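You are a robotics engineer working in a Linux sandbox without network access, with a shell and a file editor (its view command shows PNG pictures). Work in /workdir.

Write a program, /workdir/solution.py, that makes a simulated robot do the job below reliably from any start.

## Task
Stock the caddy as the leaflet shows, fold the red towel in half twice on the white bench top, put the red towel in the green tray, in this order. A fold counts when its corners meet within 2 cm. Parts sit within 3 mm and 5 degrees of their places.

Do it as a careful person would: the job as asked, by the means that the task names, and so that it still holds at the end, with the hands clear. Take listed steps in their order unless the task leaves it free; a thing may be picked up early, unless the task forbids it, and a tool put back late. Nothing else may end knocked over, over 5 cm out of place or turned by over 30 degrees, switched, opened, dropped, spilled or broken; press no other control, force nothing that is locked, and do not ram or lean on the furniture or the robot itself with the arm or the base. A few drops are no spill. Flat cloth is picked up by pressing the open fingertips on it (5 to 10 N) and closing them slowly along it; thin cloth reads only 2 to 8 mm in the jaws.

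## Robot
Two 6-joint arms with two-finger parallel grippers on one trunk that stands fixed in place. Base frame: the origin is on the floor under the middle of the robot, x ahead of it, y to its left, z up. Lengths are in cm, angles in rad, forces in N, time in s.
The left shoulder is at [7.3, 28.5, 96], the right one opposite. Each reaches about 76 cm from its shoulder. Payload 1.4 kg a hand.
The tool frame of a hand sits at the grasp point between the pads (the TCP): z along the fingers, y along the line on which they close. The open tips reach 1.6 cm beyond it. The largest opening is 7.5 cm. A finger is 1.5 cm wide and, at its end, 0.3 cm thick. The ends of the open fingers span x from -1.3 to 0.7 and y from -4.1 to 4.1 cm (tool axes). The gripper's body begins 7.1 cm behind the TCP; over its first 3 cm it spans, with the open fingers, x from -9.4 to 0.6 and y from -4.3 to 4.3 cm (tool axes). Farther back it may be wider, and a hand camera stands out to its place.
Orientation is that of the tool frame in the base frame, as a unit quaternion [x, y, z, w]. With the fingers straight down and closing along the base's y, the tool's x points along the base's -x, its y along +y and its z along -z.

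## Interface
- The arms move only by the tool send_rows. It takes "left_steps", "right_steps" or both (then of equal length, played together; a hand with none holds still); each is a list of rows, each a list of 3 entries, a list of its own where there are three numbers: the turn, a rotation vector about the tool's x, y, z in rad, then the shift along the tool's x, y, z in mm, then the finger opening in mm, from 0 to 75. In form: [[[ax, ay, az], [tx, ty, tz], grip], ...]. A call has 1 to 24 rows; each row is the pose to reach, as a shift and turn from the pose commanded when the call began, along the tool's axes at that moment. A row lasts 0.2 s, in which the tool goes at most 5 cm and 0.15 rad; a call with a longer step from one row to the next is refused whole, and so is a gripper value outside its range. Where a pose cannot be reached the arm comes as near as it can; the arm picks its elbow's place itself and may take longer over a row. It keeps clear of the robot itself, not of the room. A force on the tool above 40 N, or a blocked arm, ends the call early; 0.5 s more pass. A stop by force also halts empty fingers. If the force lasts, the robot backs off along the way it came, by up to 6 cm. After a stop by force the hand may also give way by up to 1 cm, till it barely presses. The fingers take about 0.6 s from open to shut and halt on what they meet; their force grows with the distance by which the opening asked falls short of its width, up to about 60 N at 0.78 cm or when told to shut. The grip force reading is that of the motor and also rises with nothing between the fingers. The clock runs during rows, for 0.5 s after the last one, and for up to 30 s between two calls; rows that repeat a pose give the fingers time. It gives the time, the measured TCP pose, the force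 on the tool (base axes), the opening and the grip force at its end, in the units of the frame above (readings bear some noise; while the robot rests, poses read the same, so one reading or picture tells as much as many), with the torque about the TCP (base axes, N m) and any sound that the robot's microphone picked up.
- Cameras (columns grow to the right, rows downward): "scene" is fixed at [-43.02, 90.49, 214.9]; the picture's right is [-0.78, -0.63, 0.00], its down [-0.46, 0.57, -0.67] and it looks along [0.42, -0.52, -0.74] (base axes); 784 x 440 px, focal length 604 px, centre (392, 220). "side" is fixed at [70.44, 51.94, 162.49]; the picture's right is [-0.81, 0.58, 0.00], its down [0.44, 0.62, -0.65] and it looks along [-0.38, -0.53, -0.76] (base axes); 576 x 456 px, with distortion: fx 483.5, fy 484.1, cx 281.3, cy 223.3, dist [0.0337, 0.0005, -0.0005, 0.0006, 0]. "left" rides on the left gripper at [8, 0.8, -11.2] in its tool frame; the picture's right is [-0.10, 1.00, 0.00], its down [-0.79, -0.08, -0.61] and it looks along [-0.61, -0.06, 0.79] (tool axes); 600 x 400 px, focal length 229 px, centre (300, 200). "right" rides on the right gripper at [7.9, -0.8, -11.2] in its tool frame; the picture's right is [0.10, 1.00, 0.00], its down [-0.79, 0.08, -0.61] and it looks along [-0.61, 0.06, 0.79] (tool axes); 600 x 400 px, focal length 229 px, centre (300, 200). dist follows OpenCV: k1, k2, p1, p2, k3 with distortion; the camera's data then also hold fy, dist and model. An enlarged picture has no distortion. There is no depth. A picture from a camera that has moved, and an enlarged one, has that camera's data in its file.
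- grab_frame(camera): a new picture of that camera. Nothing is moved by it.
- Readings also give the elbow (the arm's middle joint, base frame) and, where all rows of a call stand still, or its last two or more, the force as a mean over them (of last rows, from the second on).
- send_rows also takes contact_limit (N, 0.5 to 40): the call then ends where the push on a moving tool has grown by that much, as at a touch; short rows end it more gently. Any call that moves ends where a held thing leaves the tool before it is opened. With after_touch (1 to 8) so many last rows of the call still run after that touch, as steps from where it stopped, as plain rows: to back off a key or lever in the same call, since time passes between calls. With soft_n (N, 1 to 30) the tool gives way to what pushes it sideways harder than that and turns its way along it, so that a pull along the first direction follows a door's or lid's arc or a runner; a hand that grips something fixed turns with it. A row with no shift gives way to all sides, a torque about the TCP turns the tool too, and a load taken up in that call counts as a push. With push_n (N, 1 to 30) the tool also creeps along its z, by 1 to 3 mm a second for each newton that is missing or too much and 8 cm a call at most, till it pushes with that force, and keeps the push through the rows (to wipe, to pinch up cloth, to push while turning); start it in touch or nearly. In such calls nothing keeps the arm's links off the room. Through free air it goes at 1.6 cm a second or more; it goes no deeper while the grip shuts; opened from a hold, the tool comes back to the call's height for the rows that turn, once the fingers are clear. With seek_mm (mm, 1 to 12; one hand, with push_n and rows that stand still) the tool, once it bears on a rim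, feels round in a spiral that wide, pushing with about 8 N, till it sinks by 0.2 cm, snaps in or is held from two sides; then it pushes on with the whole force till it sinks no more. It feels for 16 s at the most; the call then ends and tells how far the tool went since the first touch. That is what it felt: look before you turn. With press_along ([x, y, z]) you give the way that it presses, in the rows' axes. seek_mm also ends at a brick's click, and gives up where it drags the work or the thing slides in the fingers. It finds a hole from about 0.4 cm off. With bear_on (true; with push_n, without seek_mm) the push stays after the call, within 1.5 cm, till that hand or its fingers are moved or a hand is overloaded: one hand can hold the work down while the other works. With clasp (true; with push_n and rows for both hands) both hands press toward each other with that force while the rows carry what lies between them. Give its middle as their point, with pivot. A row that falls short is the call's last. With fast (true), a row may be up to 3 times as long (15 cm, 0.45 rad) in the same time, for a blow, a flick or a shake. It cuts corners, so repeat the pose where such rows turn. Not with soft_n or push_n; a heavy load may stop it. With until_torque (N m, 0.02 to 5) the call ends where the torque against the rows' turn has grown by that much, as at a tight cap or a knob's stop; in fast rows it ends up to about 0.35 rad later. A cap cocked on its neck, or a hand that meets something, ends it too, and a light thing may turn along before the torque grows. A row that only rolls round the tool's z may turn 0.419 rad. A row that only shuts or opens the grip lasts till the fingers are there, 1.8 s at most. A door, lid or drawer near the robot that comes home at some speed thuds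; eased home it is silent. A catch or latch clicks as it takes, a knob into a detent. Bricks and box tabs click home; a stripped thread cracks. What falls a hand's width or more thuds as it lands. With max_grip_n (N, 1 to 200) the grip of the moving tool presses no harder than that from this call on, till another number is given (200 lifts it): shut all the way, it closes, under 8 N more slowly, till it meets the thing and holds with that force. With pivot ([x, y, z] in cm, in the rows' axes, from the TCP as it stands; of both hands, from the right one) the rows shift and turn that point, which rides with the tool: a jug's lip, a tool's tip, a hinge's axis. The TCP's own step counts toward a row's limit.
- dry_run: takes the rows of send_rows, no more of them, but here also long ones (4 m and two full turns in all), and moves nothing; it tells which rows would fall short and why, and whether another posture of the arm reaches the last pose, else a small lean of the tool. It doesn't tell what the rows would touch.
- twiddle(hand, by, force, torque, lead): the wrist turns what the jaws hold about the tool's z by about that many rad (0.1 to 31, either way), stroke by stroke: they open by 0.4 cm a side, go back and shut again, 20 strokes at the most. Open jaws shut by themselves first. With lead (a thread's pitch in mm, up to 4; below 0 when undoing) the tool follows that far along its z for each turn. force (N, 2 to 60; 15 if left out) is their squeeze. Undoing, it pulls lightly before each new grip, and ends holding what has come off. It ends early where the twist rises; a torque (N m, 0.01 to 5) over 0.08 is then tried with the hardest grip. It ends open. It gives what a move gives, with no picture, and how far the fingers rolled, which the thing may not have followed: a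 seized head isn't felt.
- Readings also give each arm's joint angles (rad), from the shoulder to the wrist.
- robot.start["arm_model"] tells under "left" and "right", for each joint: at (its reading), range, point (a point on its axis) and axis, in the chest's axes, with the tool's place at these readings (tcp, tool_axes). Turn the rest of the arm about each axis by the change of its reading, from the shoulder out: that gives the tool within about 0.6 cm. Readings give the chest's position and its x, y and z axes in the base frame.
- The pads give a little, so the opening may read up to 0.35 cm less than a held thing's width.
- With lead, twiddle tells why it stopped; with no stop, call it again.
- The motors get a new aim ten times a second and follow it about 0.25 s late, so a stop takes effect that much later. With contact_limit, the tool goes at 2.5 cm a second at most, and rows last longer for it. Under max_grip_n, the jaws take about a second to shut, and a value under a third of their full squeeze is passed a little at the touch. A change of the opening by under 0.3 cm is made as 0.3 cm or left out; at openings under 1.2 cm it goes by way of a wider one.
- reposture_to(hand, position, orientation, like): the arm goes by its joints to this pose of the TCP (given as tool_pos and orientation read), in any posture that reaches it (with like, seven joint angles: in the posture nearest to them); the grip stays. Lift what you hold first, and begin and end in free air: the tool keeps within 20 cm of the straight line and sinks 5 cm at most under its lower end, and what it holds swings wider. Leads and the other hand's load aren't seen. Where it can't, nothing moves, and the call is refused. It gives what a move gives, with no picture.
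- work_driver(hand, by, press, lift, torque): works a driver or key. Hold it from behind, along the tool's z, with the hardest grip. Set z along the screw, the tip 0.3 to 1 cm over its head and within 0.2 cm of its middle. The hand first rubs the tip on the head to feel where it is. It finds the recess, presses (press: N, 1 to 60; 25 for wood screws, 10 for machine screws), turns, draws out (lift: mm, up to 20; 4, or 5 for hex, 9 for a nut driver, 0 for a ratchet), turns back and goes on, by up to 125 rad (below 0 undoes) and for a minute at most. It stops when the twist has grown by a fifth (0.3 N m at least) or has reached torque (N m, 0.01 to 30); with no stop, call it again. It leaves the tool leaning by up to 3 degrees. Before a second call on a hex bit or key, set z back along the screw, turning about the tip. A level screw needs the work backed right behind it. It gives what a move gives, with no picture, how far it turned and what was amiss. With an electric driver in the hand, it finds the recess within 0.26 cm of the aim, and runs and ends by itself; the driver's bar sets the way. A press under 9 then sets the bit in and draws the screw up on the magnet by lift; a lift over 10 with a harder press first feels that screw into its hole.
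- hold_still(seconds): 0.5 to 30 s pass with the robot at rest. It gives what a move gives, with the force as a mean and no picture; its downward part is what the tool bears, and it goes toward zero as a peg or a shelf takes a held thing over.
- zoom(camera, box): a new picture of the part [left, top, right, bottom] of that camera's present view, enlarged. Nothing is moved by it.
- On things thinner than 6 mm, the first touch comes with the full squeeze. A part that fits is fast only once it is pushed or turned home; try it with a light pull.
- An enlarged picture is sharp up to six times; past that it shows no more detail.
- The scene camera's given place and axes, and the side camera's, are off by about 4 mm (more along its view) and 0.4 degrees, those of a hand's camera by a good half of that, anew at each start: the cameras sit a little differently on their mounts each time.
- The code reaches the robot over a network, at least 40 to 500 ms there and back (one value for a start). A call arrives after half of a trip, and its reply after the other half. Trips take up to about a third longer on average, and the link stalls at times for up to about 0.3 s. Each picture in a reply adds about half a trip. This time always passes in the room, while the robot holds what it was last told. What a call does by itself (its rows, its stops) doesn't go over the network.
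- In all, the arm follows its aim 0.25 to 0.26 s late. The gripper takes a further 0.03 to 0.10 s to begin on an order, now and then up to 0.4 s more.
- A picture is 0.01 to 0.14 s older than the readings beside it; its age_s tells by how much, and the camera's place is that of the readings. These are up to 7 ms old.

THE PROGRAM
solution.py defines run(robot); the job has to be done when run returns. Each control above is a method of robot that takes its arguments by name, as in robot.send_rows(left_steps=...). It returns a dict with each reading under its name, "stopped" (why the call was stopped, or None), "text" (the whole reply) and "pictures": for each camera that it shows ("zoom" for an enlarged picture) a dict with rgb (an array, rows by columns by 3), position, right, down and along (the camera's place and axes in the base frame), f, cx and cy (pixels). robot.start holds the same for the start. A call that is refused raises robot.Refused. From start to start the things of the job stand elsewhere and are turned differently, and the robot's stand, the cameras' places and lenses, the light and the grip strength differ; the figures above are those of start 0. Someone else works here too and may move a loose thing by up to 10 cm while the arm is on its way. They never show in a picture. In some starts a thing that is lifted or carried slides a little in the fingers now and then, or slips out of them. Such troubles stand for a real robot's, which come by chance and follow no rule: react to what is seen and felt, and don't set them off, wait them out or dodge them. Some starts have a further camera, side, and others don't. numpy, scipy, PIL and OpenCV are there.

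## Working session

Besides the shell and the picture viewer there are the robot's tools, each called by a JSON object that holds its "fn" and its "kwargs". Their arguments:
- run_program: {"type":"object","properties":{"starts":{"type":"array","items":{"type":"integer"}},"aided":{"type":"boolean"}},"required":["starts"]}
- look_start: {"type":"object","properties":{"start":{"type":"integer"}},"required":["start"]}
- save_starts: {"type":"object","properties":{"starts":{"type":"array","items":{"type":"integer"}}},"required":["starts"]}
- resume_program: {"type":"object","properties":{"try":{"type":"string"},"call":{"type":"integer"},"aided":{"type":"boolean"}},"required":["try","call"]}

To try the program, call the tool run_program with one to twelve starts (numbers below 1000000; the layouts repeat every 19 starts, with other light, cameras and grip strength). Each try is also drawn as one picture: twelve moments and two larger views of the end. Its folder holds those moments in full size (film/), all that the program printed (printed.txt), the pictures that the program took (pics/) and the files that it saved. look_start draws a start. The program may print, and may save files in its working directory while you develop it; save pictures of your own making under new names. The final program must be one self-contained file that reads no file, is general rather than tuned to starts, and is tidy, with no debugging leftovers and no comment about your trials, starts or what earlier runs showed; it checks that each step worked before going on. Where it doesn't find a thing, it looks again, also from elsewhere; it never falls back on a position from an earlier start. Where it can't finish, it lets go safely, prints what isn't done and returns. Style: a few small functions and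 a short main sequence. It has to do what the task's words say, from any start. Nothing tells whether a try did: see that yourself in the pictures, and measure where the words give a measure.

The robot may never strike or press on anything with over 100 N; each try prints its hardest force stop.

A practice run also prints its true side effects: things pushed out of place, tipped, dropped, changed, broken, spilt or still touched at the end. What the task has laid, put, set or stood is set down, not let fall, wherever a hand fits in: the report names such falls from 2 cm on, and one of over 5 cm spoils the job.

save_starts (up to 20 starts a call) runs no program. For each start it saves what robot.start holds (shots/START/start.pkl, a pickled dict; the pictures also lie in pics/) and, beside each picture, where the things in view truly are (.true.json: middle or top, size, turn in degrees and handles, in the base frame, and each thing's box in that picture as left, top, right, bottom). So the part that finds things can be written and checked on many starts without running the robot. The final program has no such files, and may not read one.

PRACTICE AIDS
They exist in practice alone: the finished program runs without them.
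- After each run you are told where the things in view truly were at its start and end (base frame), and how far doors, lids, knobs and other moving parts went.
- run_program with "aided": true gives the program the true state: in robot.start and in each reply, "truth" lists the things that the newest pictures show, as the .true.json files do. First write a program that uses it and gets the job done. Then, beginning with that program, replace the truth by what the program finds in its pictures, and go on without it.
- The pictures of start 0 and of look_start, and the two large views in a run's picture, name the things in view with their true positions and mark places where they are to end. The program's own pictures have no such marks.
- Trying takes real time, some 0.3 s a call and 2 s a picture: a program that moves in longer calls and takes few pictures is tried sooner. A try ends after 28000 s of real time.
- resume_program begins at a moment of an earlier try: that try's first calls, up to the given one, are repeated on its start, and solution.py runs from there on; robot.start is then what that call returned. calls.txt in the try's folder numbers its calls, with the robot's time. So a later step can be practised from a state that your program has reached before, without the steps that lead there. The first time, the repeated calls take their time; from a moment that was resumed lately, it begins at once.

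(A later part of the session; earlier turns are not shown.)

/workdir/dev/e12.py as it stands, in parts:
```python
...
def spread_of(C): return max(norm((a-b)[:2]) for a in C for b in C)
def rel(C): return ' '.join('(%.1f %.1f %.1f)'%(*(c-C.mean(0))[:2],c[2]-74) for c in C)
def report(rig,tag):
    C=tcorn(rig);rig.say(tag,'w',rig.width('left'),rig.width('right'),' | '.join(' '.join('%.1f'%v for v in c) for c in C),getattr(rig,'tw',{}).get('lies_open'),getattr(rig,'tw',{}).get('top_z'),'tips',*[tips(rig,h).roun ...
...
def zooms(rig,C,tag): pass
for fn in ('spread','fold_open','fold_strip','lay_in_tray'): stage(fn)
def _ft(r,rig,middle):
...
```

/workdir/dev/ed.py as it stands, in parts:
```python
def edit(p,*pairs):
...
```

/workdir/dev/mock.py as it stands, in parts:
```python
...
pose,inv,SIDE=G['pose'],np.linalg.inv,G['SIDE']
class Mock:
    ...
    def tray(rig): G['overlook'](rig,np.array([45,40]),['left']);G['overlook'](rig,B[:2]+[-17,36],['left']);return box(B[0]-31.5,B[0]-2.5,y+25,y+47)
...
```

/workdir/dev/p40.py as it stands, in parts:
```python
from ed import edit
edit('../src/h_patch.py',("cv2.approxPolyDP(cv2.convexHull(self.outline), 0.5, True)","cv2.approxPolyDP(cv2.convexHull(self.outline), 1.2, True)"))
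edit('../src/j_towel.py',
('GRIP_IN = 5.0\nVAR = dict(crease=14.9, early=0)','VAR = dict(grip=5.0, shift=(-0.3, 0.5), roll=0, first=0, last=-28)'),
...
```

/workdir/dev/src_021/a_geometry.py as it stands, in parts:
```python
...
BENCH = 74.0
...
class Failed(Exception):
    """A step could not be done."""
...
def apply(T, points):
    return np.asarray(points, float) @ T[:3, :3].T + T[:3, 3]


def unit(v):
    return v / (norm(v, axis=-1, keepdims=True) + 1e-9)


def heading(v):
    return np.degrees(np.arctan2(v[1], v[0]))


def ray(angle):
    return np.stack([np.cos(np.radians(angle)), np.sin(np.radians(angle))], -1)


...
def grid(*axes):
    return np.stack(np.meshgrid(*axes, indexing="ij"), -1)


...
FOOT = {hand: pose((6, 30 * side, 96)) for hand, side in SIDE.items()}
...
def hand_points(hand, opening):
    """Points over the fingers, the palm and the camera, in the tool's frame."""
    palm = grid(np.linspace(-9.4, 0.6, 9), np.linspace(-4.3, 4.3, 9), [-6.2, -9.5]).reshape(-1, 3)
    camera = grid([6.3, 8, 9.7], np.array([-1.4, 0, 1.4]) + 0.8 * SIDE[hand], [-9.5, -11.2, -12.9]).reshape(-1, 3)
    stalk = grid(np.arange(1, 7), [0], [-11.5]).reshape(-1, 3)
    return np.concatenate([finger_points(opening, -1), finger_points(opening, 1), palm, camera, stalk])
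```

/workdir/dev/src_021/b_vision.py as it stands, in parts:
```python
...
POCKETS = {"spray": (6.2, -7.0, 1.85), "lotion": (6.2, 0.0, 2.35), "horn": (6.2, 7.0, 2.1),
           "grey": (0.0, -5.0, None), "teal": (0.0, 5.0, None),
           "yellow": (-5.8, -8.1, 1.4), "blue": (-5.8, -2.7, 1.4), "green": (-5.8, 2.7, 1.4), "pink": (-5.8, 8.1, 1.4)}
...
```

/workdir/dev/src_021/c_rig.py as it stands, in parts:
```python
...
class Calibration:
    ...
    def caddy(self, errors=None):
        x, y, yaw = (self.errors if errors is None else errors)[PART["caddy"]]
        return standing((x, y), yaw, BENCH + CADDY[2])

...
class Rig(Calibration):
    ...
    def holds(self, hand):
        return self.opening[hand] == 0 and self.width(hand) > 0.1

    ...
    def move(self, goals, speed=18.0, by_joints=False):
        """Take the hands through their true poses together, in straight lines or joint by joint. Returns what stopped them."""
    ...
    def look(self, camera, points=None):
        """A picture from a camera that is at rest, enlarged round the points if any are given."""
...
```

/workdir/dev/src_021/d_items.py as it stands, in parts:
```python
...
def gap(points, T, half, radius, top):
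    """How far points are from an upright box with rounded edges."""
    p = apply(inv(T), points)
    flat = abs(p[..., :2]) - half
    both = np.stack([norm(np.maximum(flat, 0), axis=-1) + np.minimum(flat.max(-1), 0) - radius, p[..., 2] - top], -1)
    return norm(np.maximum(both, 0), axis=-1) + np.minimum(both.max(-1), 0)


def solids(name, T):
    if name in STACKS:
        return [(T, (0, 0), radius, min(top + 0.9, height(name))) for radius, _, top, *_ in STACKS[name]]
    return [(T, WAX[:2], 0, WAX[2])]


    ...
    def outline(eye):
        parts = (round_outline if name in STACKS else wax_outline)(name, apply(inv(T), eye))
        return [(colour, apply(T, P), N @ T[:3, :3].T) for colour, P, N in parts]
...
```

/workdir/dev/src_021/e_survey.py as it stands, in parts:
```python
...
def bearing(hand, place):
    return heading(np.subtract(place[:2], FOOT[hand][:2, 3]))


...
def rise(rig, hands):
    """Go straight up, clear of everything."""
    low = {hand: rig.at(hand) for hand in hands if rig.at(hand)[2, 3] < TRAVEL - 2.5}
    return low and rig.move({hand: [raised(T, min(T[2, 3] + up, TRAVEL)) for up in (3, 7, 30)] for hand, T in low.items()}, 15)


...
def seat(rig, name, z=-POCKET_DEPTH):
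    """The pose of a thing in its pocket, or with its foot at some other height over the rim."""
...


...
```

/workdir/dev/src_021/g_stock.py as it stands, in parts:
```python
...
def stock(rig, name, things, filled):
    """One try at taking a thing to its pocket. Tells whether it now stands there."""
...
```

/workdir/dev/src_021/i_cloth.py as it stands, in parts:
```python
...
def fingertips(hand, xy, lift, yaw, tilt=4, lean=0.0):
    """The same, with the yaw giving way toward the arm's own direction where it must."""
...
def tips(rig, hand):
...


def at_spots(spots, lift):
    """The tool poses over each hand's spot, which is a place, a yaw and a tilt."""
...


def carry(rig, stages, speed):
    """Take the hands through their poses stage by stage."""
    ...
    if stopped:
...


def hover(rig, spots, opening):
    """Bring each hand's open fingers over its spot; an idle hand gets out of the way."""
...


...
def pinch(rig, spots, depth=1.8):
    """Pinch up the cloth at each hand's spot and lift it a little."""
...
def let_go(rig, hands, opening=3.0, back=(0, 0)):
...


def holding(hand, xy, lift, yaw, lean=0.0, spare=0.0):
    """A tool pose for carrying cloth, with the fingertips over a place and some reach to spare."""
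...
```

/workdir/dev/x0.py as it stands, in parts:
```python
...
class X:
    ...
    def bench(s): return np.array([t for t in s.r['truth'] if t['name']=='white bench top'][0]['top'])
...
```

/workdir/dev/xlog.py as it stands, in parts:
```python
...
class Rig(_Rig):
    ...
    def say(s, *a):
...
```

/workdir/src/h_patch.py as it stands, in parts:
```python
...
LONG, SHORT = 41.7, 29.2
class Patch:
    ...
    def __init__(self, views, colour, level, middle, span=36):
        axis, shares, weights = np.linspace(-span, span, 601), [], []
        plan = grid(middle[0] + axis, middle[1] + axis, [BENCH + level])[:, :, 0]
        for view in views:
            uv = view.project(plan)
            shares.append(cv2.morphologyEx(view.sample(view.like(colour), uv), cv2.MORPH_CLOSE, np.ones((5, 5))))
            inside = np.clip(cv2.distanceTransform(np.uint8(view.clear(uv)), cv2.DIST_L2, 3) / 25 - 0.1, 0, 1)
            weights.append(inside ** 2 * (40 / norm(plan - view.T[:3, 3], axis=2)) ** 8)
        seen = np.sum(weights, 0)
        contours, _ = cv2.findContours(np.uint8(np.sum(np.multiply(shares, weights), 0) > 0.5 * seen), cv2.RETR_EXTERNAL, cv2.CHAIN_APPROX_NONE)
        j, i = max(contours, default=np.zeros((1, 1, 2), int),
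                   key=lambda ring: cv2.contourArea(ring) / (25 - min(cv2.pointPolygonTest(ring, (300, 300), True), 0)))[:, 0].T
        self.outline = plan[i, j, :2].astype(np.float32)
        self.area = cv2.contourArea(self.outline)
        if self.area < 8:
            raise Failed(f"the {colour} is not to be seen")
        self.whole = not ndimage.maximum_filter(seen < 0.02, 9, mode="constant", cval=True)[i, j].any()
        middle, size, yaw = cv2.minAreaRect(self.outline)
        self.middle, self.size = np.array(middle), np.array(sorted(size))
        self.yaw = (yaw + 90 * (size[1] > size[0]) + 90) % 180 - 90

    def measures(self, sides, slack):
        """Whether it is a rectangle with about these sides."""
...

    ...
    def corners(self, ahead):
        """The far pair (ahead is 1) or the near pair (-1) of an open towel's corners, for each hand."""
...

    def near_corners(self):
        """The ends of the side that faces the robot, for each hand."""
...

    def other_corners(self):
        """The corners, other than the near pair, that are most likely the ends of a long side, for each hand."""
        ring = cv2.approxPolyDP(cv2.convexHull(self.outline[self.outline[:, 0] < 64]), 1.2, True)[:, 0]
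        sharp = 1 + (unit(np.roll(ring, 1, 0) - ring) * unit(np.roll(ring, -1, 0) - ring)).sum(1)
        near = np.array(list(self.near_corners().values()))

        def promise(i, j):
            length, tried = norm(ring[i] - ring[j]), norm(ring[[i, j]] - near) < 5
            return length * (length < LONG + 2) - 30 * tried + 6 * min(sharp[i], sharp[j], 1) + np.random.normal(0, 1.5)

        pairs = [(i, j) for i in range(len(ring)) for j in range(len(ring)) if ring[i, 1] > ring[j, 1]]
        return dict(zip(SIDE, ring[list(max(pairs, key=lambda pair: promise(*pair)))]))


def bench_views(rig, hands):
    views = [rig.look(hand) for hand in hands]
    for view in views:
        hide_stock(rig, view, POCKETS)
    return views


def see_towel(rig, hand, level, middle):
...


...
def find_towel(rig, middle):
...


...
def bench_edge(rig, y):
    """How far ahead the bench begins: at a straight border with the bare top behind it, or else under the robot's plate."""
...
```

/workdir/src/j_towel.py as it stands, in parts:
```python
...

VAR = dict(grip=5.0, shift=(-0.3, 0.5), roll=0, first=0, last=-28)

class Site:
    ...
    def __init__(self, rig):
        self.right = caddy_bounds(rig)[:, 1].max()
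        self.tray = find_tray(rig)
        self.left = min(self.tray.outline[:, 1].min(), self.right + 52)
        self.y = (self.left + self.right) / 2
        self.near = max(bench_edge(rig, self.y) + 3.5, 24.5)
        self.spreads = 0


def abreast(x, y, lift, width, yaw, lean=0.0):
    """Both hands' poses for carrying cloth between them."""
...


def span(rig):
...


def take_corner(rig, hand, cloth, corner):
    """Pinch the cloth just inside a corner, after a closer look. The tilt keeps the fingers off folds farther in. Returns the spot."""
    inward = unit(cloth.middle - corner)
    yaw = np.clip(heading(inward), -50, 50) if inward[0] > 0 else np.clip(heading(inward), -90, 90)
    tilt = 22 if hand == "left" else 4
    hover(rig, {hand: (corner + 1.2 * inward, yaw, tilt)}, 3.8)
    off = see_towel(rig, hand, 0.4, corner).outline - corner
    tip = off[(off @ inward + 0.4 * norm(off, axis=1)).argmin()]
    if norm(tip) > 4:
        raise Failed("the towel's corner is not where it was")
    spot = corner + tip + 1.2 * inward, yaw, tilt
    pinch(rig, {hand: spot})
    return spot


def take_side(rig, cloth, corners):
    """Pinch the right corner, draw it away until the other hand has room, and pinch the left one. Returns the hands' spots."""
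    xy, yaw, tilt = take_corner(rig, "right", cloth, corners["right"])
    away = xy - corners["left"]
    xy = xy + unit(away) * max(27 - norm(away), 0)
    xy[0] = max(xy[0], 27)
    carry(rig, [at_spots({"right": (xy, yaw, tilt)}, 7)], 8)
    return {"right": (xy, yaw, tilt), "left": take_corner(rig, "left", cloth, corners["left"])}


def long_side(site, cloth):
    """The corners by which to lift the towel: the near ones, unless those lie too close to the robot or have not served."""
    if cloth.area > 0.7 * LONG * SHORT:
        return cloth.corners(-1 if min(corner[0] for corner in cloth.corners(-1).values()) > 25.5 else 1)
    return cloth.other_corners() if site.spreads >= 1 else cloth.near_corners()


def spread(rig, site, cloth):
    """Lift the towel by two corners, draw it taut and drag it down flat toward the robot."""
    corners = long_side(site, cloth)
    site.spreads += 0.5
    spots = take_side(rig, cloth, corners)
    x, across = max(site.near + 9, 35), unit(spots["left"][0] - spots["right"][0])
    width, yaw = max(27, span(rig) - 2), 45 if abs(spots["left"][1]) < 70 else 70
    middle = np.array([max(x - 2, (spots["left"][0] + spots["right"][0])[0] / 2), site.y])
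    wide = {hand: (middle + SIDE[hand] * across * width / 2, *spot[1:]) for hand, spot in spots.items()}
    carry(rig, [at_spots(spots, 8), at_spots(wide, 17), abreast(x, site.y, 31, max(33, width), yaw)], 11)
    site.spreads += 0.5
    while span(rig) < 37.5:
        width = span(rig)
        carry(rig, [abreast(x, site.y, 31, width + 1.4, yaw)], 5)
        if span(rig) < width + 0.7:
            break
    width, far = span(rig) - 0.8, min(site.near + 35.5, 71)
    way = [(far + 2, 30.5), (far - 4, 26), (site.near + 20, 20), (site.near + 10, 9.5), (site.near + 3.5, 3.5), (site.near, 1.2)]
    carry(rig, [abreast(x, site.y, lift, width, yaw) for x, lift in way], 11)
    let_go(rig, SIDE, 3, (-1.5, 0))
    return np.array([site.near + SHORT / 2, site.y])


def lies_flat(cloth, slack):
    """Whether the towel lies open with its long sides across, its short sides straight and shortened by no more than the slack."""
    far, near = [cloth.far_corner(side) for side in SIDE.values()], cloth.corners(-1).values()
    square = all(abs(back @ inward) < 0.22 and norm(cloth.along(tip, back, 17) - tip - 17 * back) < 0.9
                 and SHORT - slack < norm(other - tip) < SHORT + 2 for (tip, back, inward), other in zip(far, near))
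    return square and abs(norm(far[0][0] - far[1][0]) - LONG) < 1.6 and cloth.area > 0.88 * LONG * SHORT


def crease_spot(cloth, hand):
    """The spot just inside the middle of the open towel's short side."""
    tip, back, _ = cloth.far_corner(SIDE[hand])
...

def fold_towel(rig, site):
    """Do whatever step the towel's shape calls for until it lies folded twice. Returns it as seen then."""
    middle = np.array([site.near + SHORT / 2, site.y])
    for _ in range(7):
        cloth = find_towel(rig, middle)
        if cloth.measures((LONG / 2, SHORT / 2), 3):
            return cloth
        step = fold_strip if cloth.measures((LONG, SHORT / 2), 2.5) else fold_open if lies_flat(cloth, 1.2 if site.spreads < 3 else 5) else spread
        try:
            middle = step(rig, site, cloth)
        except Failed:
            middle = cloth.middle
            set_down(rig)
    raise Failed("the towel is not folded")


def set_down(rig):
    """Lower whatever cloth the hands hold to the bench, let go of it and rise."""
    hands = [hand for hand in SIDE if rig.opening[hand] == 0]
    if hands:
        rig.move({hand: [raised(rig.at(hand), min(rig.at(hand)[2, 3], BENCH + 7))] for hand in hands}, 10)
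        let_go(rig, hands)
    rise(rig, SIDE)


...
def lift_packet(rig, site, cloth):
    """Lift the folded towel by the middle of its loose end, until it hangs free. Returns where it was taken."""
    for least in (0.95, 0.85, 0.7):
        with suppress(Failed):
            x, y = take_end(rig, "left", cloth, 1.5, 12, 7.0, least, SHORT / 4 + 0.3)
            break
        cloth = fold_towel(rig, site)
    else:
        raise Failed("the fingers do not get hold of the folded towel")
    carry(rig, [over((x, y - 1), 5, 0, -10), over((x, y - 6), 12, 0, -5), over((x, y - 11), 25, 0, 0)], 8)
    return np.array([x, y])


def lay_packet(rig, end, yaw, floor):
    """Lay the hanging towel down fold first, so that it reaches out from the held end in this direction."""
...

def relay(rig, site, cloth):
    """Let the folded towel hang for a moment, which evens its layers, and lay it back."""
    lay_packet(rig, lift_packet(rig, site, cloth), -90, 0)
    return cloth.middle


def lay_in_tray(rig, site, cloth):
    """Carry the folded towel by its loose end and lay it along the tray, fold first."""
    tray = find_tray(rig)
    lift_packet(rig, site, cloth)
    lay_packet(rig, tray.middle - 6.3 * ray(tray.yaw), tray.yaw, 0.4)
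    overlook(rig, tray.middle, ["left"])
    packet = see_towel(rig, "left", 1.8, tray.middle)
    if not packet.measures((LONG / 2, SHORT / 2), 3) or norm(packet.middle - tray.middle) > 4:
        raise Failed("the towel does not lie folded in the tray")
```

```bash
cd /workdir/dev && cat > p41.py <<'EOF'
from ed import edit
edit('../src/h_patch.py',
(('    def other_corners(self):','def bench_views('),'''    def likely_corners(self, tried):
        """The corners that are most likely the ends of a long side, for each hand, but for a pair that has been tried."""
        ring = cv2.approxPolyDP(cv2.convexHull(self.outline[self.outline[:, 0] < 64]), 1.2, True)[:, 0]
        sharp = 1 + (unit(np.roll(ring, 1, 0) - ring) * unit(np.roll(ring, -1, 0) - ring)).sum(1)

        def promise(i, j):
            length, again = norm(ring[i] - ring[j]), norm(ring[[i, j]] - tried) < 9
            return length * (length < LONG + 2) - 30 * again + 6 * min(sharp[i], sharp[j], 1) + np.random.normal(0, 1.5)

        pairs = [(i, j) for i in range(len(ring)) for j in range(len(ring)) if ring[i, 1] > ring[j, 1]]
        return dict(zip(SIDE, ring[list(max(pairs, key=lambda pair: promise(*pair)))]))

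    def depth(self, xy):
        """How far a place lies inside the outline."""
        return cv2.pointPolygonTest(self.outline, (float(xy[0]), float(xy[1])), True)


'''),
('self.outline[self.outline[:, 0] < 64]','self.outline'),
('return length * (length < LONG + 2) - 30 * again + 6','''beyond = norm(ring[[i, j]] - [FOOT[hand][:2, 3] for hand in SIDE], axis=1).max() > 66
            return length * (length < LONG + 2) - 30 * (again or beyond) + 6'''),
)
edit('../src/j_towel.py',
('VAR = dict(grip=5.0, shift=(-0.3, 0.5), roll=0, first=0, last=-28)','VAR = dict(grip=7.3, shift=(-0.3, 0.35), width=36, open=7.0, first=0, last=-28)'),
('''        self.near = max(bench_edge(rig, self.y) + 3.5, 24.5)
        self.spreads = 0
''','''        self.near = max(bench_edge(rig, self.y) + 3.5, np.clip(rig.caddy()[0, 3] - 18.5, 24.5, 27.5))
        self.middle = np.array([self.near + SHORT / 2, self.y])
        self.spreads, self.tried = 0, None
'''),
(('def take_corner(','def take_side('),'''def free_yaw(rig, hand, xy, wanted, tilt):
    """The yaw nearest to the wanted one at which a hand can pinch at a place without touching the stock."""
    boxes = [box for name in POCKETS for box in solids(name, seat(rig, name))]
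    for yaw in sorted([wanted, *range(-90, 91, 15)], key=lambda yaw: abs(yaw - wanted)):
        points = apply(fingertips(hand, xy, 0, yaw, tilt), hand_points(hand, 4))
        if min(gap(points, *box).min() for box in boxes) > 2:
            return yaw
    raise Failed("the stock is in the hand's way")


def take_corner(rig, hand, cloth, corner):
    """Pinch the cloth just inside a corner, after a closer look. The tilt keeps the fingers off folds farther in. Returns the spot."""
    inward, tilt = unit(cloth.middle - corner), 22 if hand == "left" else 4
    inside = 1.2 * inward + 0.5 * (hand == "left") * np.array([inward[1], -inward[0]]) * np.sign(inward[0])
    most = 50 if inward[0] > 0 else 90
    yaw = free_yaw(rig, hand, corner + inside, np.clip(heading(inward), -most, most), tilt)
    hover(rig, {hand: (corner + inside, yaw, tilt * (corner[0] > 25))}, 3.7)
    off = see_towel(rig, hand, 0.4, corner).outline - corner
    tip = off[(off @ inward + 0.4 * norm(off, axis=1)).argmin()]
    if norm(tip) > 4:
        raise Failed("the towel's corner is not where it was")
    spot = corner + tip + inside, yaw, tilt
    pinch(rig, {hand: spot})
    return spot


'''),
(('def long_side(','def lies_flat('),'''def long_side(site, cloth):
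    """The corners by which to lift the towel: the near ones, unless those lie too close to the robot or have not served."""
    near = cloth.corners(-1)
    if cloth.area > 0.75 * LONG * SHORT and abs(near["left"][1] - near["right"][1]) > 34:
        return near if min(corner[0] for corner in near.values()) > 24.5 else cloth.corners(1)
    return cloth.near_corners() if site.tried is None else cloth.likely_corners(site.tried)


def spread(rig, site, cloth):
    """Lift the towel by two corners, draw them apart and drag it down flat toward the robot."""
    spots = take_side(rig, cloth, long_side(site, cloth))
    x, across = max(site.near + 9, 35), unit(spots["left"][0] - spots["right"][0])
    width, far = VAR["width"], min(site.near + 35.5, 71)
    middle = np.array([max(x - 2, (spots["left"][0] + spots["right"][0])[0] / 2), site.y])
    wide = {hand: (middle + SIDE[hand] * across * np.clip(span(rig) - 3, 26, width) / 2, *spot[1:]) for hand, spot in spots.items()}
    site.spreads, site.tried = site.spreads + 1, np.zeros((2, 2))
    carry(rig, [at_spots(spots, 8), at_spots(wide, 17), abreast(x, site.y, 31.5, width - 1, 45)], 11)
    way = [(far + 2, 31, 0), (far - 4, 26, 0), (site.near + 20, 20, 0), (site.near + 10, 9.5, 0.3), (site.near + 3.5, 3.5, 0.7), (site.near, 1.2, 1)]
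    carry(rig, [abreast(x, site.y, lift, width + more, 45) for x, lift, more in way], 11)
    site.tried = [tips(rig, hand)[:2] for hand in SIDE]
    let_go(rig, SIDE, 3, (-1.5, 0))
    return site.middle


def fetch(rig, site, cloth):
    """Pinch the towel wherever a hand gets at it, away from the tray's rim, and trail it over the free part of the bench."""
    hand = "left" if cloth.middle[1] > site.y - 8 else "right"
    places = [xy for xy in grid(np.arange(26, 75), np.arange(site.right + 5, 65)).reshape(-1, 2)
              if cloth.depth(xy) > 2 and abs(site.tray.depth(xy)) > 4.5]
    if not places:
        raise Failed("the towel lies where no hand gets at it")
    xy = min(places, key=lambda xy: norm(xy - FOOT[hand][:2, 3]))
    spots = {hand: (xy, free_yaw(rig, hand, xy, bearing(hand, xy), 4), 4)}
    hover(rig, spots, 5)
    pinch(rig, spots)
    carry(rig, [at_spots(spots, 14), {hand: holding(hand, xy, 32, 0)}], 11)
    site.tried = np.zeros((2, 2))
    trail_down(rig, site)
    return site.middle


'''),
(('def fold_towel(','def set_down('),'''def next_step(site, cloth, misses):
    """The step that the towel's shape calls for, unless that has failed time and again."""
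    if misses % 4 == 3 or site.tray.depth(cloth.middle) > 0:
        return fetch
    if cloth.measures((LONG, SHORT / 2), 2.5) and abs(cloth.yaw) > 65:
        return fold_strip
    return fold_open if lies_flat(cloth, 1.2 if site.spreads < 4 else 3) else spread


def fold_towel(rig, site):
    """Go on step by step until the towel lies folded twice. Returns it as seen then."""
    middle, misses = site.middle, 0
    for _ in range(VAR.get("steps_most", 24)):
        cloth = find_towel(rig, middle)
        if cloth.measures((LONG / 2, SHORT / 2), 3) and abs(cloth.yaw) > 65:
            return cloth
        try:
            middle, misses = next_step(site, cloth, misses)(rig, site, cloth), 0
        except Failed:
            middle, misses = cloth.middle, misses + 1
            trail_down(rig, site)
    raise Failed("the towel is not folded")


def trail_down(rig, site):
    """Draw whatever hangs from a hand out on the free part of the bench, and let go."""
    high = [hand for hand in SIDE if rig.holds(hand) and tips(rig, hand)[2] > BENCH + 12]
    if high:
        way = [(24, 27), (14, 14), (5, 4)]
        rig.move({hand: [holding(hand, (site.near + x, site.y + 13 * SIDE[hand]), lift, 0) for x, lift in way] for hand in high}, 11)
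    set_down(rig)


'''),
('1.5, 12, 7.0, least','1.5, 12, VAR["open"], least'),
(('def relay(','def lay_in_tray('),''),
('tray.middle - 6.3 * ray(tray.yaw), tray.yaw','tray.middle - 6.3 * ray(tray.yaw) + 0.5 * ray(tray.yaw + 90), tray.yaw'),
)
edit('e12.py',("for fn in ('spread','fold_open'","for fn in ('spread','fetch','fold_open'"))
EOF
PYTHONPATH=. python3 p41.py && cat > x3.py <<'EOF'
_lt = lay_in_tray
def lay_in_tray(rig, site, cloth):
    rig.tag = 'relay'; rig.say('> relay', VAR)
    try: lay_packet(rig, lift_packet(rig, site, cloth), -90, 0); rise(rig, SIDE)
    except Failed as e: rig.say('FAIL relay', e); set_down(rig)
    cloth = find_towel(rig, cloth.middle)
    C = report(rig, '<relay'); rig.say('R %.1f' % spread_of(C), VAR['open'], VAR['last'], rel(C), 'yaw %.1f' % cloth.yaw, cloth.size)
    if rig.now['t'] < 640:
        VAR.update(rig.var['second'], steps_most=8); site.spreads = 0
        try: fetch(rig, site, cloth)
        except Failed: trail_down(rig, site)
        cloth = fold_towel(rig, site)
    _lt(rig, site, cloth)
def variant(i):
    def v(i): return dict(grip=[7.3, 9.3, 11.0][i % 3], open=[7.0, 5.8][i // 3 % 2], last=[-28, -12][i // 6 % 2], width=[35.5, 36.3][i % 2])
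    return dict(v(i), second=v(i + 4))
EOF
./build.sh dev/xlog.py dev/tab.py dev/wr.py dev/e12.py dev/x3.py && cat mock.py | head -60
```

```text
1876 solution.py
import sys,os,pickle,json,numpy as np
from scipy.spatial.transform import Rotation
from util import load,truth
G={};exec(compile(open('/workdir/solution.py').read(),'solution.py','exec'),G)
pose,inv,SIDE=G['pose'],np.linalg.inv,G['SIDE']
class Mock:
    class Refused(Exception): pass
    def __init__(s,k):
        s.start=load(k);s.start['truth']=truth(k,'side')+truth(k);s.r={a:b for a,b in s.start.items() if a!='pictures'};s.t=0
        s.T={h:pose(s.r[h+'_tool_pos'],Rotation.from_quat(s.r[h+'_orientation']).as_matrix()) for h in SIDE}
        s.m={h:inv(s.T[h])@G['camera_pose'](s.start['pictures'][h]) for h in SIDE}
    def send_rows(s,**k):
        for h in SIDE:
            if h+'_steps' in k:
                R=k[h+'_steps'];assert 1<=len(R)<=24;p=s.T[h];A=p
                for rv,t,g in R:
                    T=A@pose(np.array(t)/10,rv);d=G['twist'](inv(p)@T);p=T
                    assert np.linalg.norm(d[:3])<=.15 and np.linalg.norm(d[3:])<=5 and 0<=g<=75,(d,g)
                    q=G['joints'](h,T)
                    if not((q>G['JOINT_LOW']-[0,.08,.2,.05,.1,.08]).all() and (q<G['JOINT_HIGH']+[0,.05,.2,.05,.1,.08]).all()): s.lim(h,T,q)
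                s.T[h]=T;s.r[h+'_tool_pos']=T[:3,3].tolist();s.r[h+'_orientation']=Rotation.from_matrix(T[:3,:3]).as_quat().tolist();s.r[h+'_width']=g/10 or s.r.get('fakew',0);n=len(R)
        s.t+=.5+.2*n;s.r.update(t=s.t,stopped=None,text='');return dict(s.r)
    def lim(s,h,T,q):
        import traceback;w=[f.name for f in traceback.extract_stack()][3:7]
        if w!=getattr(s,'w',0): print('  !!limit',h,T[:3,3].round(1),q.round(2),*w)
        s.w=w
    def pic(s,c):
        p=dict(s.start['pictures'][c])
        if c in SIDE: T=s.T[c]@s.m[c];p.update(position=T[:3,3],right=T[:3,0],down=T[:3,1],along=T[:3,2])
        return p
    def hold_still(s,seconds): return dict(s.r)
    def dry_run(s,**k): return dict(text='')
    def grab_frame(s,camera): return dict(pictures={camera:s.pic(camera)})
    def zoom(s,camera,box):
        h,w=s.start['pictures'][camera]['rgb'].shape[:2];assert 0<=box[0]<box[2]<=w and 0<=box[1]<box[3]<=h,box
        return dict(pictures={'zoom':s.pic(camera)})
import lib,cv2
def poly(P):
    P=np.array(P,float);o=np.concatenate([np.linspace(a,b,300) for a,b in zip(P,np.roll(P,-1,0))]).astype(np.float32)
    p=G['Patch'].__new__(G['Patch']);p.outline=o;p.area=cv2.contourArea(o);p.whole=True
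    m,size,yaw=cv2.minAreaRect(o);p.middle,p.size=np.array(m),np.array(sorted(size));p.yaw=(yaw+90*(size[1]>size[0])+90)%180-90;return p
def box(x0,x1,y0,y1): return poly([(x0,y0),(x1,y0),(x1,y1),(x0,y1)])
def fake(k):
    it=lib.true_items(k);B=lib.bench_of(k);y=B[1]
    G['survey']=lambda rig,names:{n:it[n] for n in names}
    G['stands_near']=lambda view,name,T,span:T
    G['sight']=lambda rig,held,filled:held.measure(rig.look('right')) or True
    G['is_seated']=lambda rig,name:G['rise'](rig,['right']) or True
    C=np.array([t for t in truth(k)+truth(k,'side') if t['name']=='red towel'][0]['own_corners'])[:,:2]
    xe=max(24,B[0]-34)-1;xB=max(B[0]-33,33)
    def see(rig,hands=0,level=0,middle=0):
        t=rig.tag;rig.robot.r['fakew']=1.2
        if t in('start','spread','edge','cal'): return poly([C[0],C[3],C[2],C[1]+(0,4)])
        if t in('after spread','fold_open'): return box(xe,xe+29.2,y-21.8,y+19.9)
        if t=='after fold_open' or t=='fold_strip' and rig.opening['right']: return box(xB,xB+14.6,y-18.3,y+23.4)
        if t=='fold_strip': return box(xB,xB+14.6,y-25,y-4)
        return box(xB,xB+14.6,y-21,y)
    G['see_towel']=see;G['find_towel']=lambda rig,m:G['overlook'](rig,np.clip(m,(28,-25),(62,60)),SIDE) or G['overlook'](rig,np.clip(m+(6,0),(28,-25),(62,60)),SIDE) or G['overlook'](rig,np.clip(m-(5,0),(28,-25),(62,60)),SIDE) or see(rig)
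    def tray(rig): G['overlook'](rig,np.array([45,40]),['left']);G['overlook'](rig,B[:2]+[-17,36],['left']);return box(B[0]-31.5,B[0]-2.5,y+25,y+47)
    G['find_tray']=tray
```

```bash
cd /workdir; ls; ls dev src; wc -l src/*; cat dev/build.sh; cat dev/mock.py
```

```text
__pycache__
dev
pics
runs
shots
solution.py
src
start0
v
dev:
build.sh
cal.pkl
cols.py
e1.py
e10.py
e11.py
e12.py
e2.py
e3.py
e4.py
e5.py
e6.py
e6d.py
e7.py
e8.py
e9.py
ed.py
fit0.py
fit1.py
fr.py
hand.py
kin0.py
lib.py
mock.py
p1.py
p2.py
p3.py
p30.py
p4.py
p40.py
p41.py
p5.py
p6.py
prof.py
prof2.py
prof3.py
prof4.py
q1.py
q10.py
q11.py
q12.py
q13.py
q14.py
q15.py
q16.py
q17.py
q18.py
q19.py
q2.py
q20.py
q21.py
q22.py
q23.py
q3.py
q30.py
q31.py
q32.py
q4.py
q5.py
q6.py
q7.py
q8.py
q9.py
qq.py
queue.json
res.py
s1.py
s2.py
s3.py
show.py
sol_e5.py
sol_e6.py
sol_e7.py
src_013
src_014
src_015
src_016
src_017
src_021
t1.py
t2.py
t3.py
t4.py
t5.py
t6.py
t7.py
t8.py
tab.py
util.py
vw.py
wall.py
wr.py
x0.py
x1.py
x2.py
x2a.py
x3.py
x4.py
xlog.py

src:
a_geometry.py
b_vision.py
c_rig.py
d_items.py
e_survey.py
f_plan.py
g_stock.py
h_patch.py
i_cloth.py
j_towel.py
k_main.py
  161 src/a_geometry.py
  214 src/b_vision.py
  188 src/c_rig.py
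  180 src/d_items.py
  123 src/e_survey.py
   60 src/f_plan.py
  259 src/g_stock.py
  131 src/h_patch.py
  122 src/i_cloth.py
  259 src/j_towel.py
   27 src/k_main.py
 1724 total
#!/bin/bash
# build.sh [extra dev files...]
cd /workdir; cat src/[a-y]_*.py "$@" > solution.py; python3 -m py_compile solution.py && wc -l solution.py
import sys,os,pickle,json,numpy as np
from scipy.spatial.transform import Rotation
from util import load,truth
G={};exec(compile(open('/workdir/solution.py').read(),'solution.py','exec'),G)
pose,inv,SIDE=G['pose'],np.linalg.inv,G['SIDE']
class Mock:
    class Refused(Exception): pass
    def __init__(s,k):
        s.start=load(k);s.start['truth']=truth(k,'side')+truth(k);s.r={a:b for a,b in s.start.items() if a!='pictures'};s.t=0
        s.T={h:pose(s.r[h+'_tool_pos'],Rotation.from_quat(s.r[h+'_orientation']).as_matrix()) for h in SIDE}
        s.m={h:inv(s.T[h])@G['camera_pose'](s.start['pictures'][h]) for h in SIDE}
    def send_rows(s,**k):
        for h in SIDE:
            if h+'_steps' in k:
                R=k[h+'_steps'];assert 1<=len(R)<=24;p=s.T[h];A=p
                for rv,t,g in R:
                    T=A@pose(np.array(t)/10,rv);d=G['twist'](inv(p)@T);p=T
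                    assert np.linalg.norm(d[:3])<=.15 and np.linalg.norm(d[3:])<=5 and 0<=g<=75,(d,g)
                    q=G['joints'](h,T)
                    if not((q>G['JOINT_LOW']-[0,.08,.2,.05,.1,.08]).all() and (q<G['JOINT_HIGH']+[0,.05,.2,.05,.1,.08]).all()): s.lim(h,T,q)
                s.T[h]=T;s.r[h+'_tool_pos']=T[:3,3].tolist();s.r[h+'_orientation']=Rotation.from_matrix(T[:3,:3]).as_quat().tolist();s.r[h+'_width']=g/10 or s.r.get('fakew',0);n=len(R)
        s.t+=.5+.2*n;s.r.update(t=s.t,stopped=None,text='');return dict(s.r)
    def lim(s,h,T,q):
        import traceback;w=[f.name for f in traceback.extract_stack()][3:7]
        if w!=getattr(s,'w',0): print('  !!limit',h,T[:3,3].round(1),q.round(2),*w)
        s.w=w
    def pic(s,c):
        p=dict(s.start['pictures'][c])
        if c in SIDE: T=s.T[c]@s.m[c];p.update(position=T[:3,3],right=T[:3,0],down=T[:3,1],along=T[:3,2])
        return p
    def hold_still(s,seconds): return dict(s.r)
    def dry_run(s,**k): return dict(text='')
    def grab_frame(s,camera): return dict(pictures={camera:s.pic(camera)})
    def zoom(s,camera,box):
        h,w=s.start['pictures'][camera]['rgb'].shape[:2];assert 0<=box[0]<box[2]<=w and 0<=box[1]<box[3]<=h,box
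        return dict(pictures={'zoom':s.pic(camera)})
import lib,cv2
def poly(P):
    P=np.array(P,float);o=np.concatenate([np.linspace(a,b,300) for a,b in zip(P,np.roll(P,-1,0))]).astype(np.float32)
    p=G['Patch'].__new__(G['Patch']);p.outline=o;p.area=cv2.contourArea(o);p.whole=True
    m,size,yaw=cv2.minAreaRect(o);p.middle,p.size=np.array(m),np.array(sorted(size));p.yaw=(yaw+90*(size[1]>size[0])+90)%180-90;return p
def box(x0,x1,y0,y1): return poly([(x0,y0),(x1,y0),(x1,y1),(x0,y1)])
def fake(k):
    it=lib.true_items(k);B=lib.bench_of(k);y=B[1]
    G['survey']=lambda rig,names:{n:it[n] for n in names}
    G['stands_near']=lambda view,name,T,span:T
    G['sight']=lambda rig,held,filled:held.measure(rig.look('right')) or True
    G['is_seated']=lambda rig,name:G['rise'](rig,['right']) or True
    C=np.array([t for t in truth(k)+truth(k,'side') if t['name']=='red towel'][0]['own_corners'])[:,:2]
    xe=max(24,B[0]-34)-1;xB=max(B[0]-33,33)
    def see(rig,hands=0,level=0,middle=0):
        t=rig.tag;rig.robot.r['fakew']=1.2
        if t in('start','spread','edge','cal'): return poly([C[0],C[3],C[2],C[1]+(0,4)])
        if t in('after spread','fold_open'): return box(xe,xe+29.2,y-21.8,y+19.9)
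        if t=='after fold_open' or t=='fold_strip' and rig.opening['right']: return box(xB,xB+14.6,y-18.3,y+23.4)
        if t=='fold_strip': return box(xB,xB+14.6,y-25,y-4)
        return box(xB,xB+14.6,y-21,y)
    G['see_towel']=see;G['find_towel']=lambda rig,m:G['overlook'](rig,np.clip(m,(28,-25),(62,60)),SIDE) or G['overlook'](rig,np.clip(m+(6,0),(28,-25),(62,60)),SIDE) or G['overlook'](rig,np.clip(m-(5,0),(28,-25),(62,60)),SIDE) or see(rig)
    def tray(rig): G['overlook'](rig,np.array([45,40]),['left']);G['overlook'](rig,B[:2]+[-17,36],['left']);return box(B[0]-31.5,B[0]-2.5,y+25,y+47)
    G['find_tray']=tray
    G['bench_edge']=lambda rig,y:G['overlook'](rig,np.array([32,y]),SIDE) or B[0]-37.5
    tk=G.setdefault('tk',G['take']);G['take']=lambda rig,name,things:(rig.robot.r.update(fakew=G['thickness'](name)),tk(rig,name,things))[1]
    G['stock_caddy']=G['stock_caddy'] if len(sys.argv)>2 else lambda rig:G['_st'](0,rig)
    G['calibrate']=lambda rig:G['_cal'](0,rig)
    G['find_caddy']=lambda rig,*a:rig.reset('caddy',[*(B[:2]+[-8.5,-37.5]),0])
os.makedirs('/tmp/mock',exist_ok=True);os.chdir('/tmp/mock')
for k in eval(sys.argv[1]):
    print('=====',k);fake(k);G['run'](Mock(k));os.system('rm -f views.pkl; grep -A22 "Traceback" log.txt;grep "FAIL\\|DONE\\|BLOCK" log.txt|cut -c1-200|head -5; rm -f log.txt')
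```

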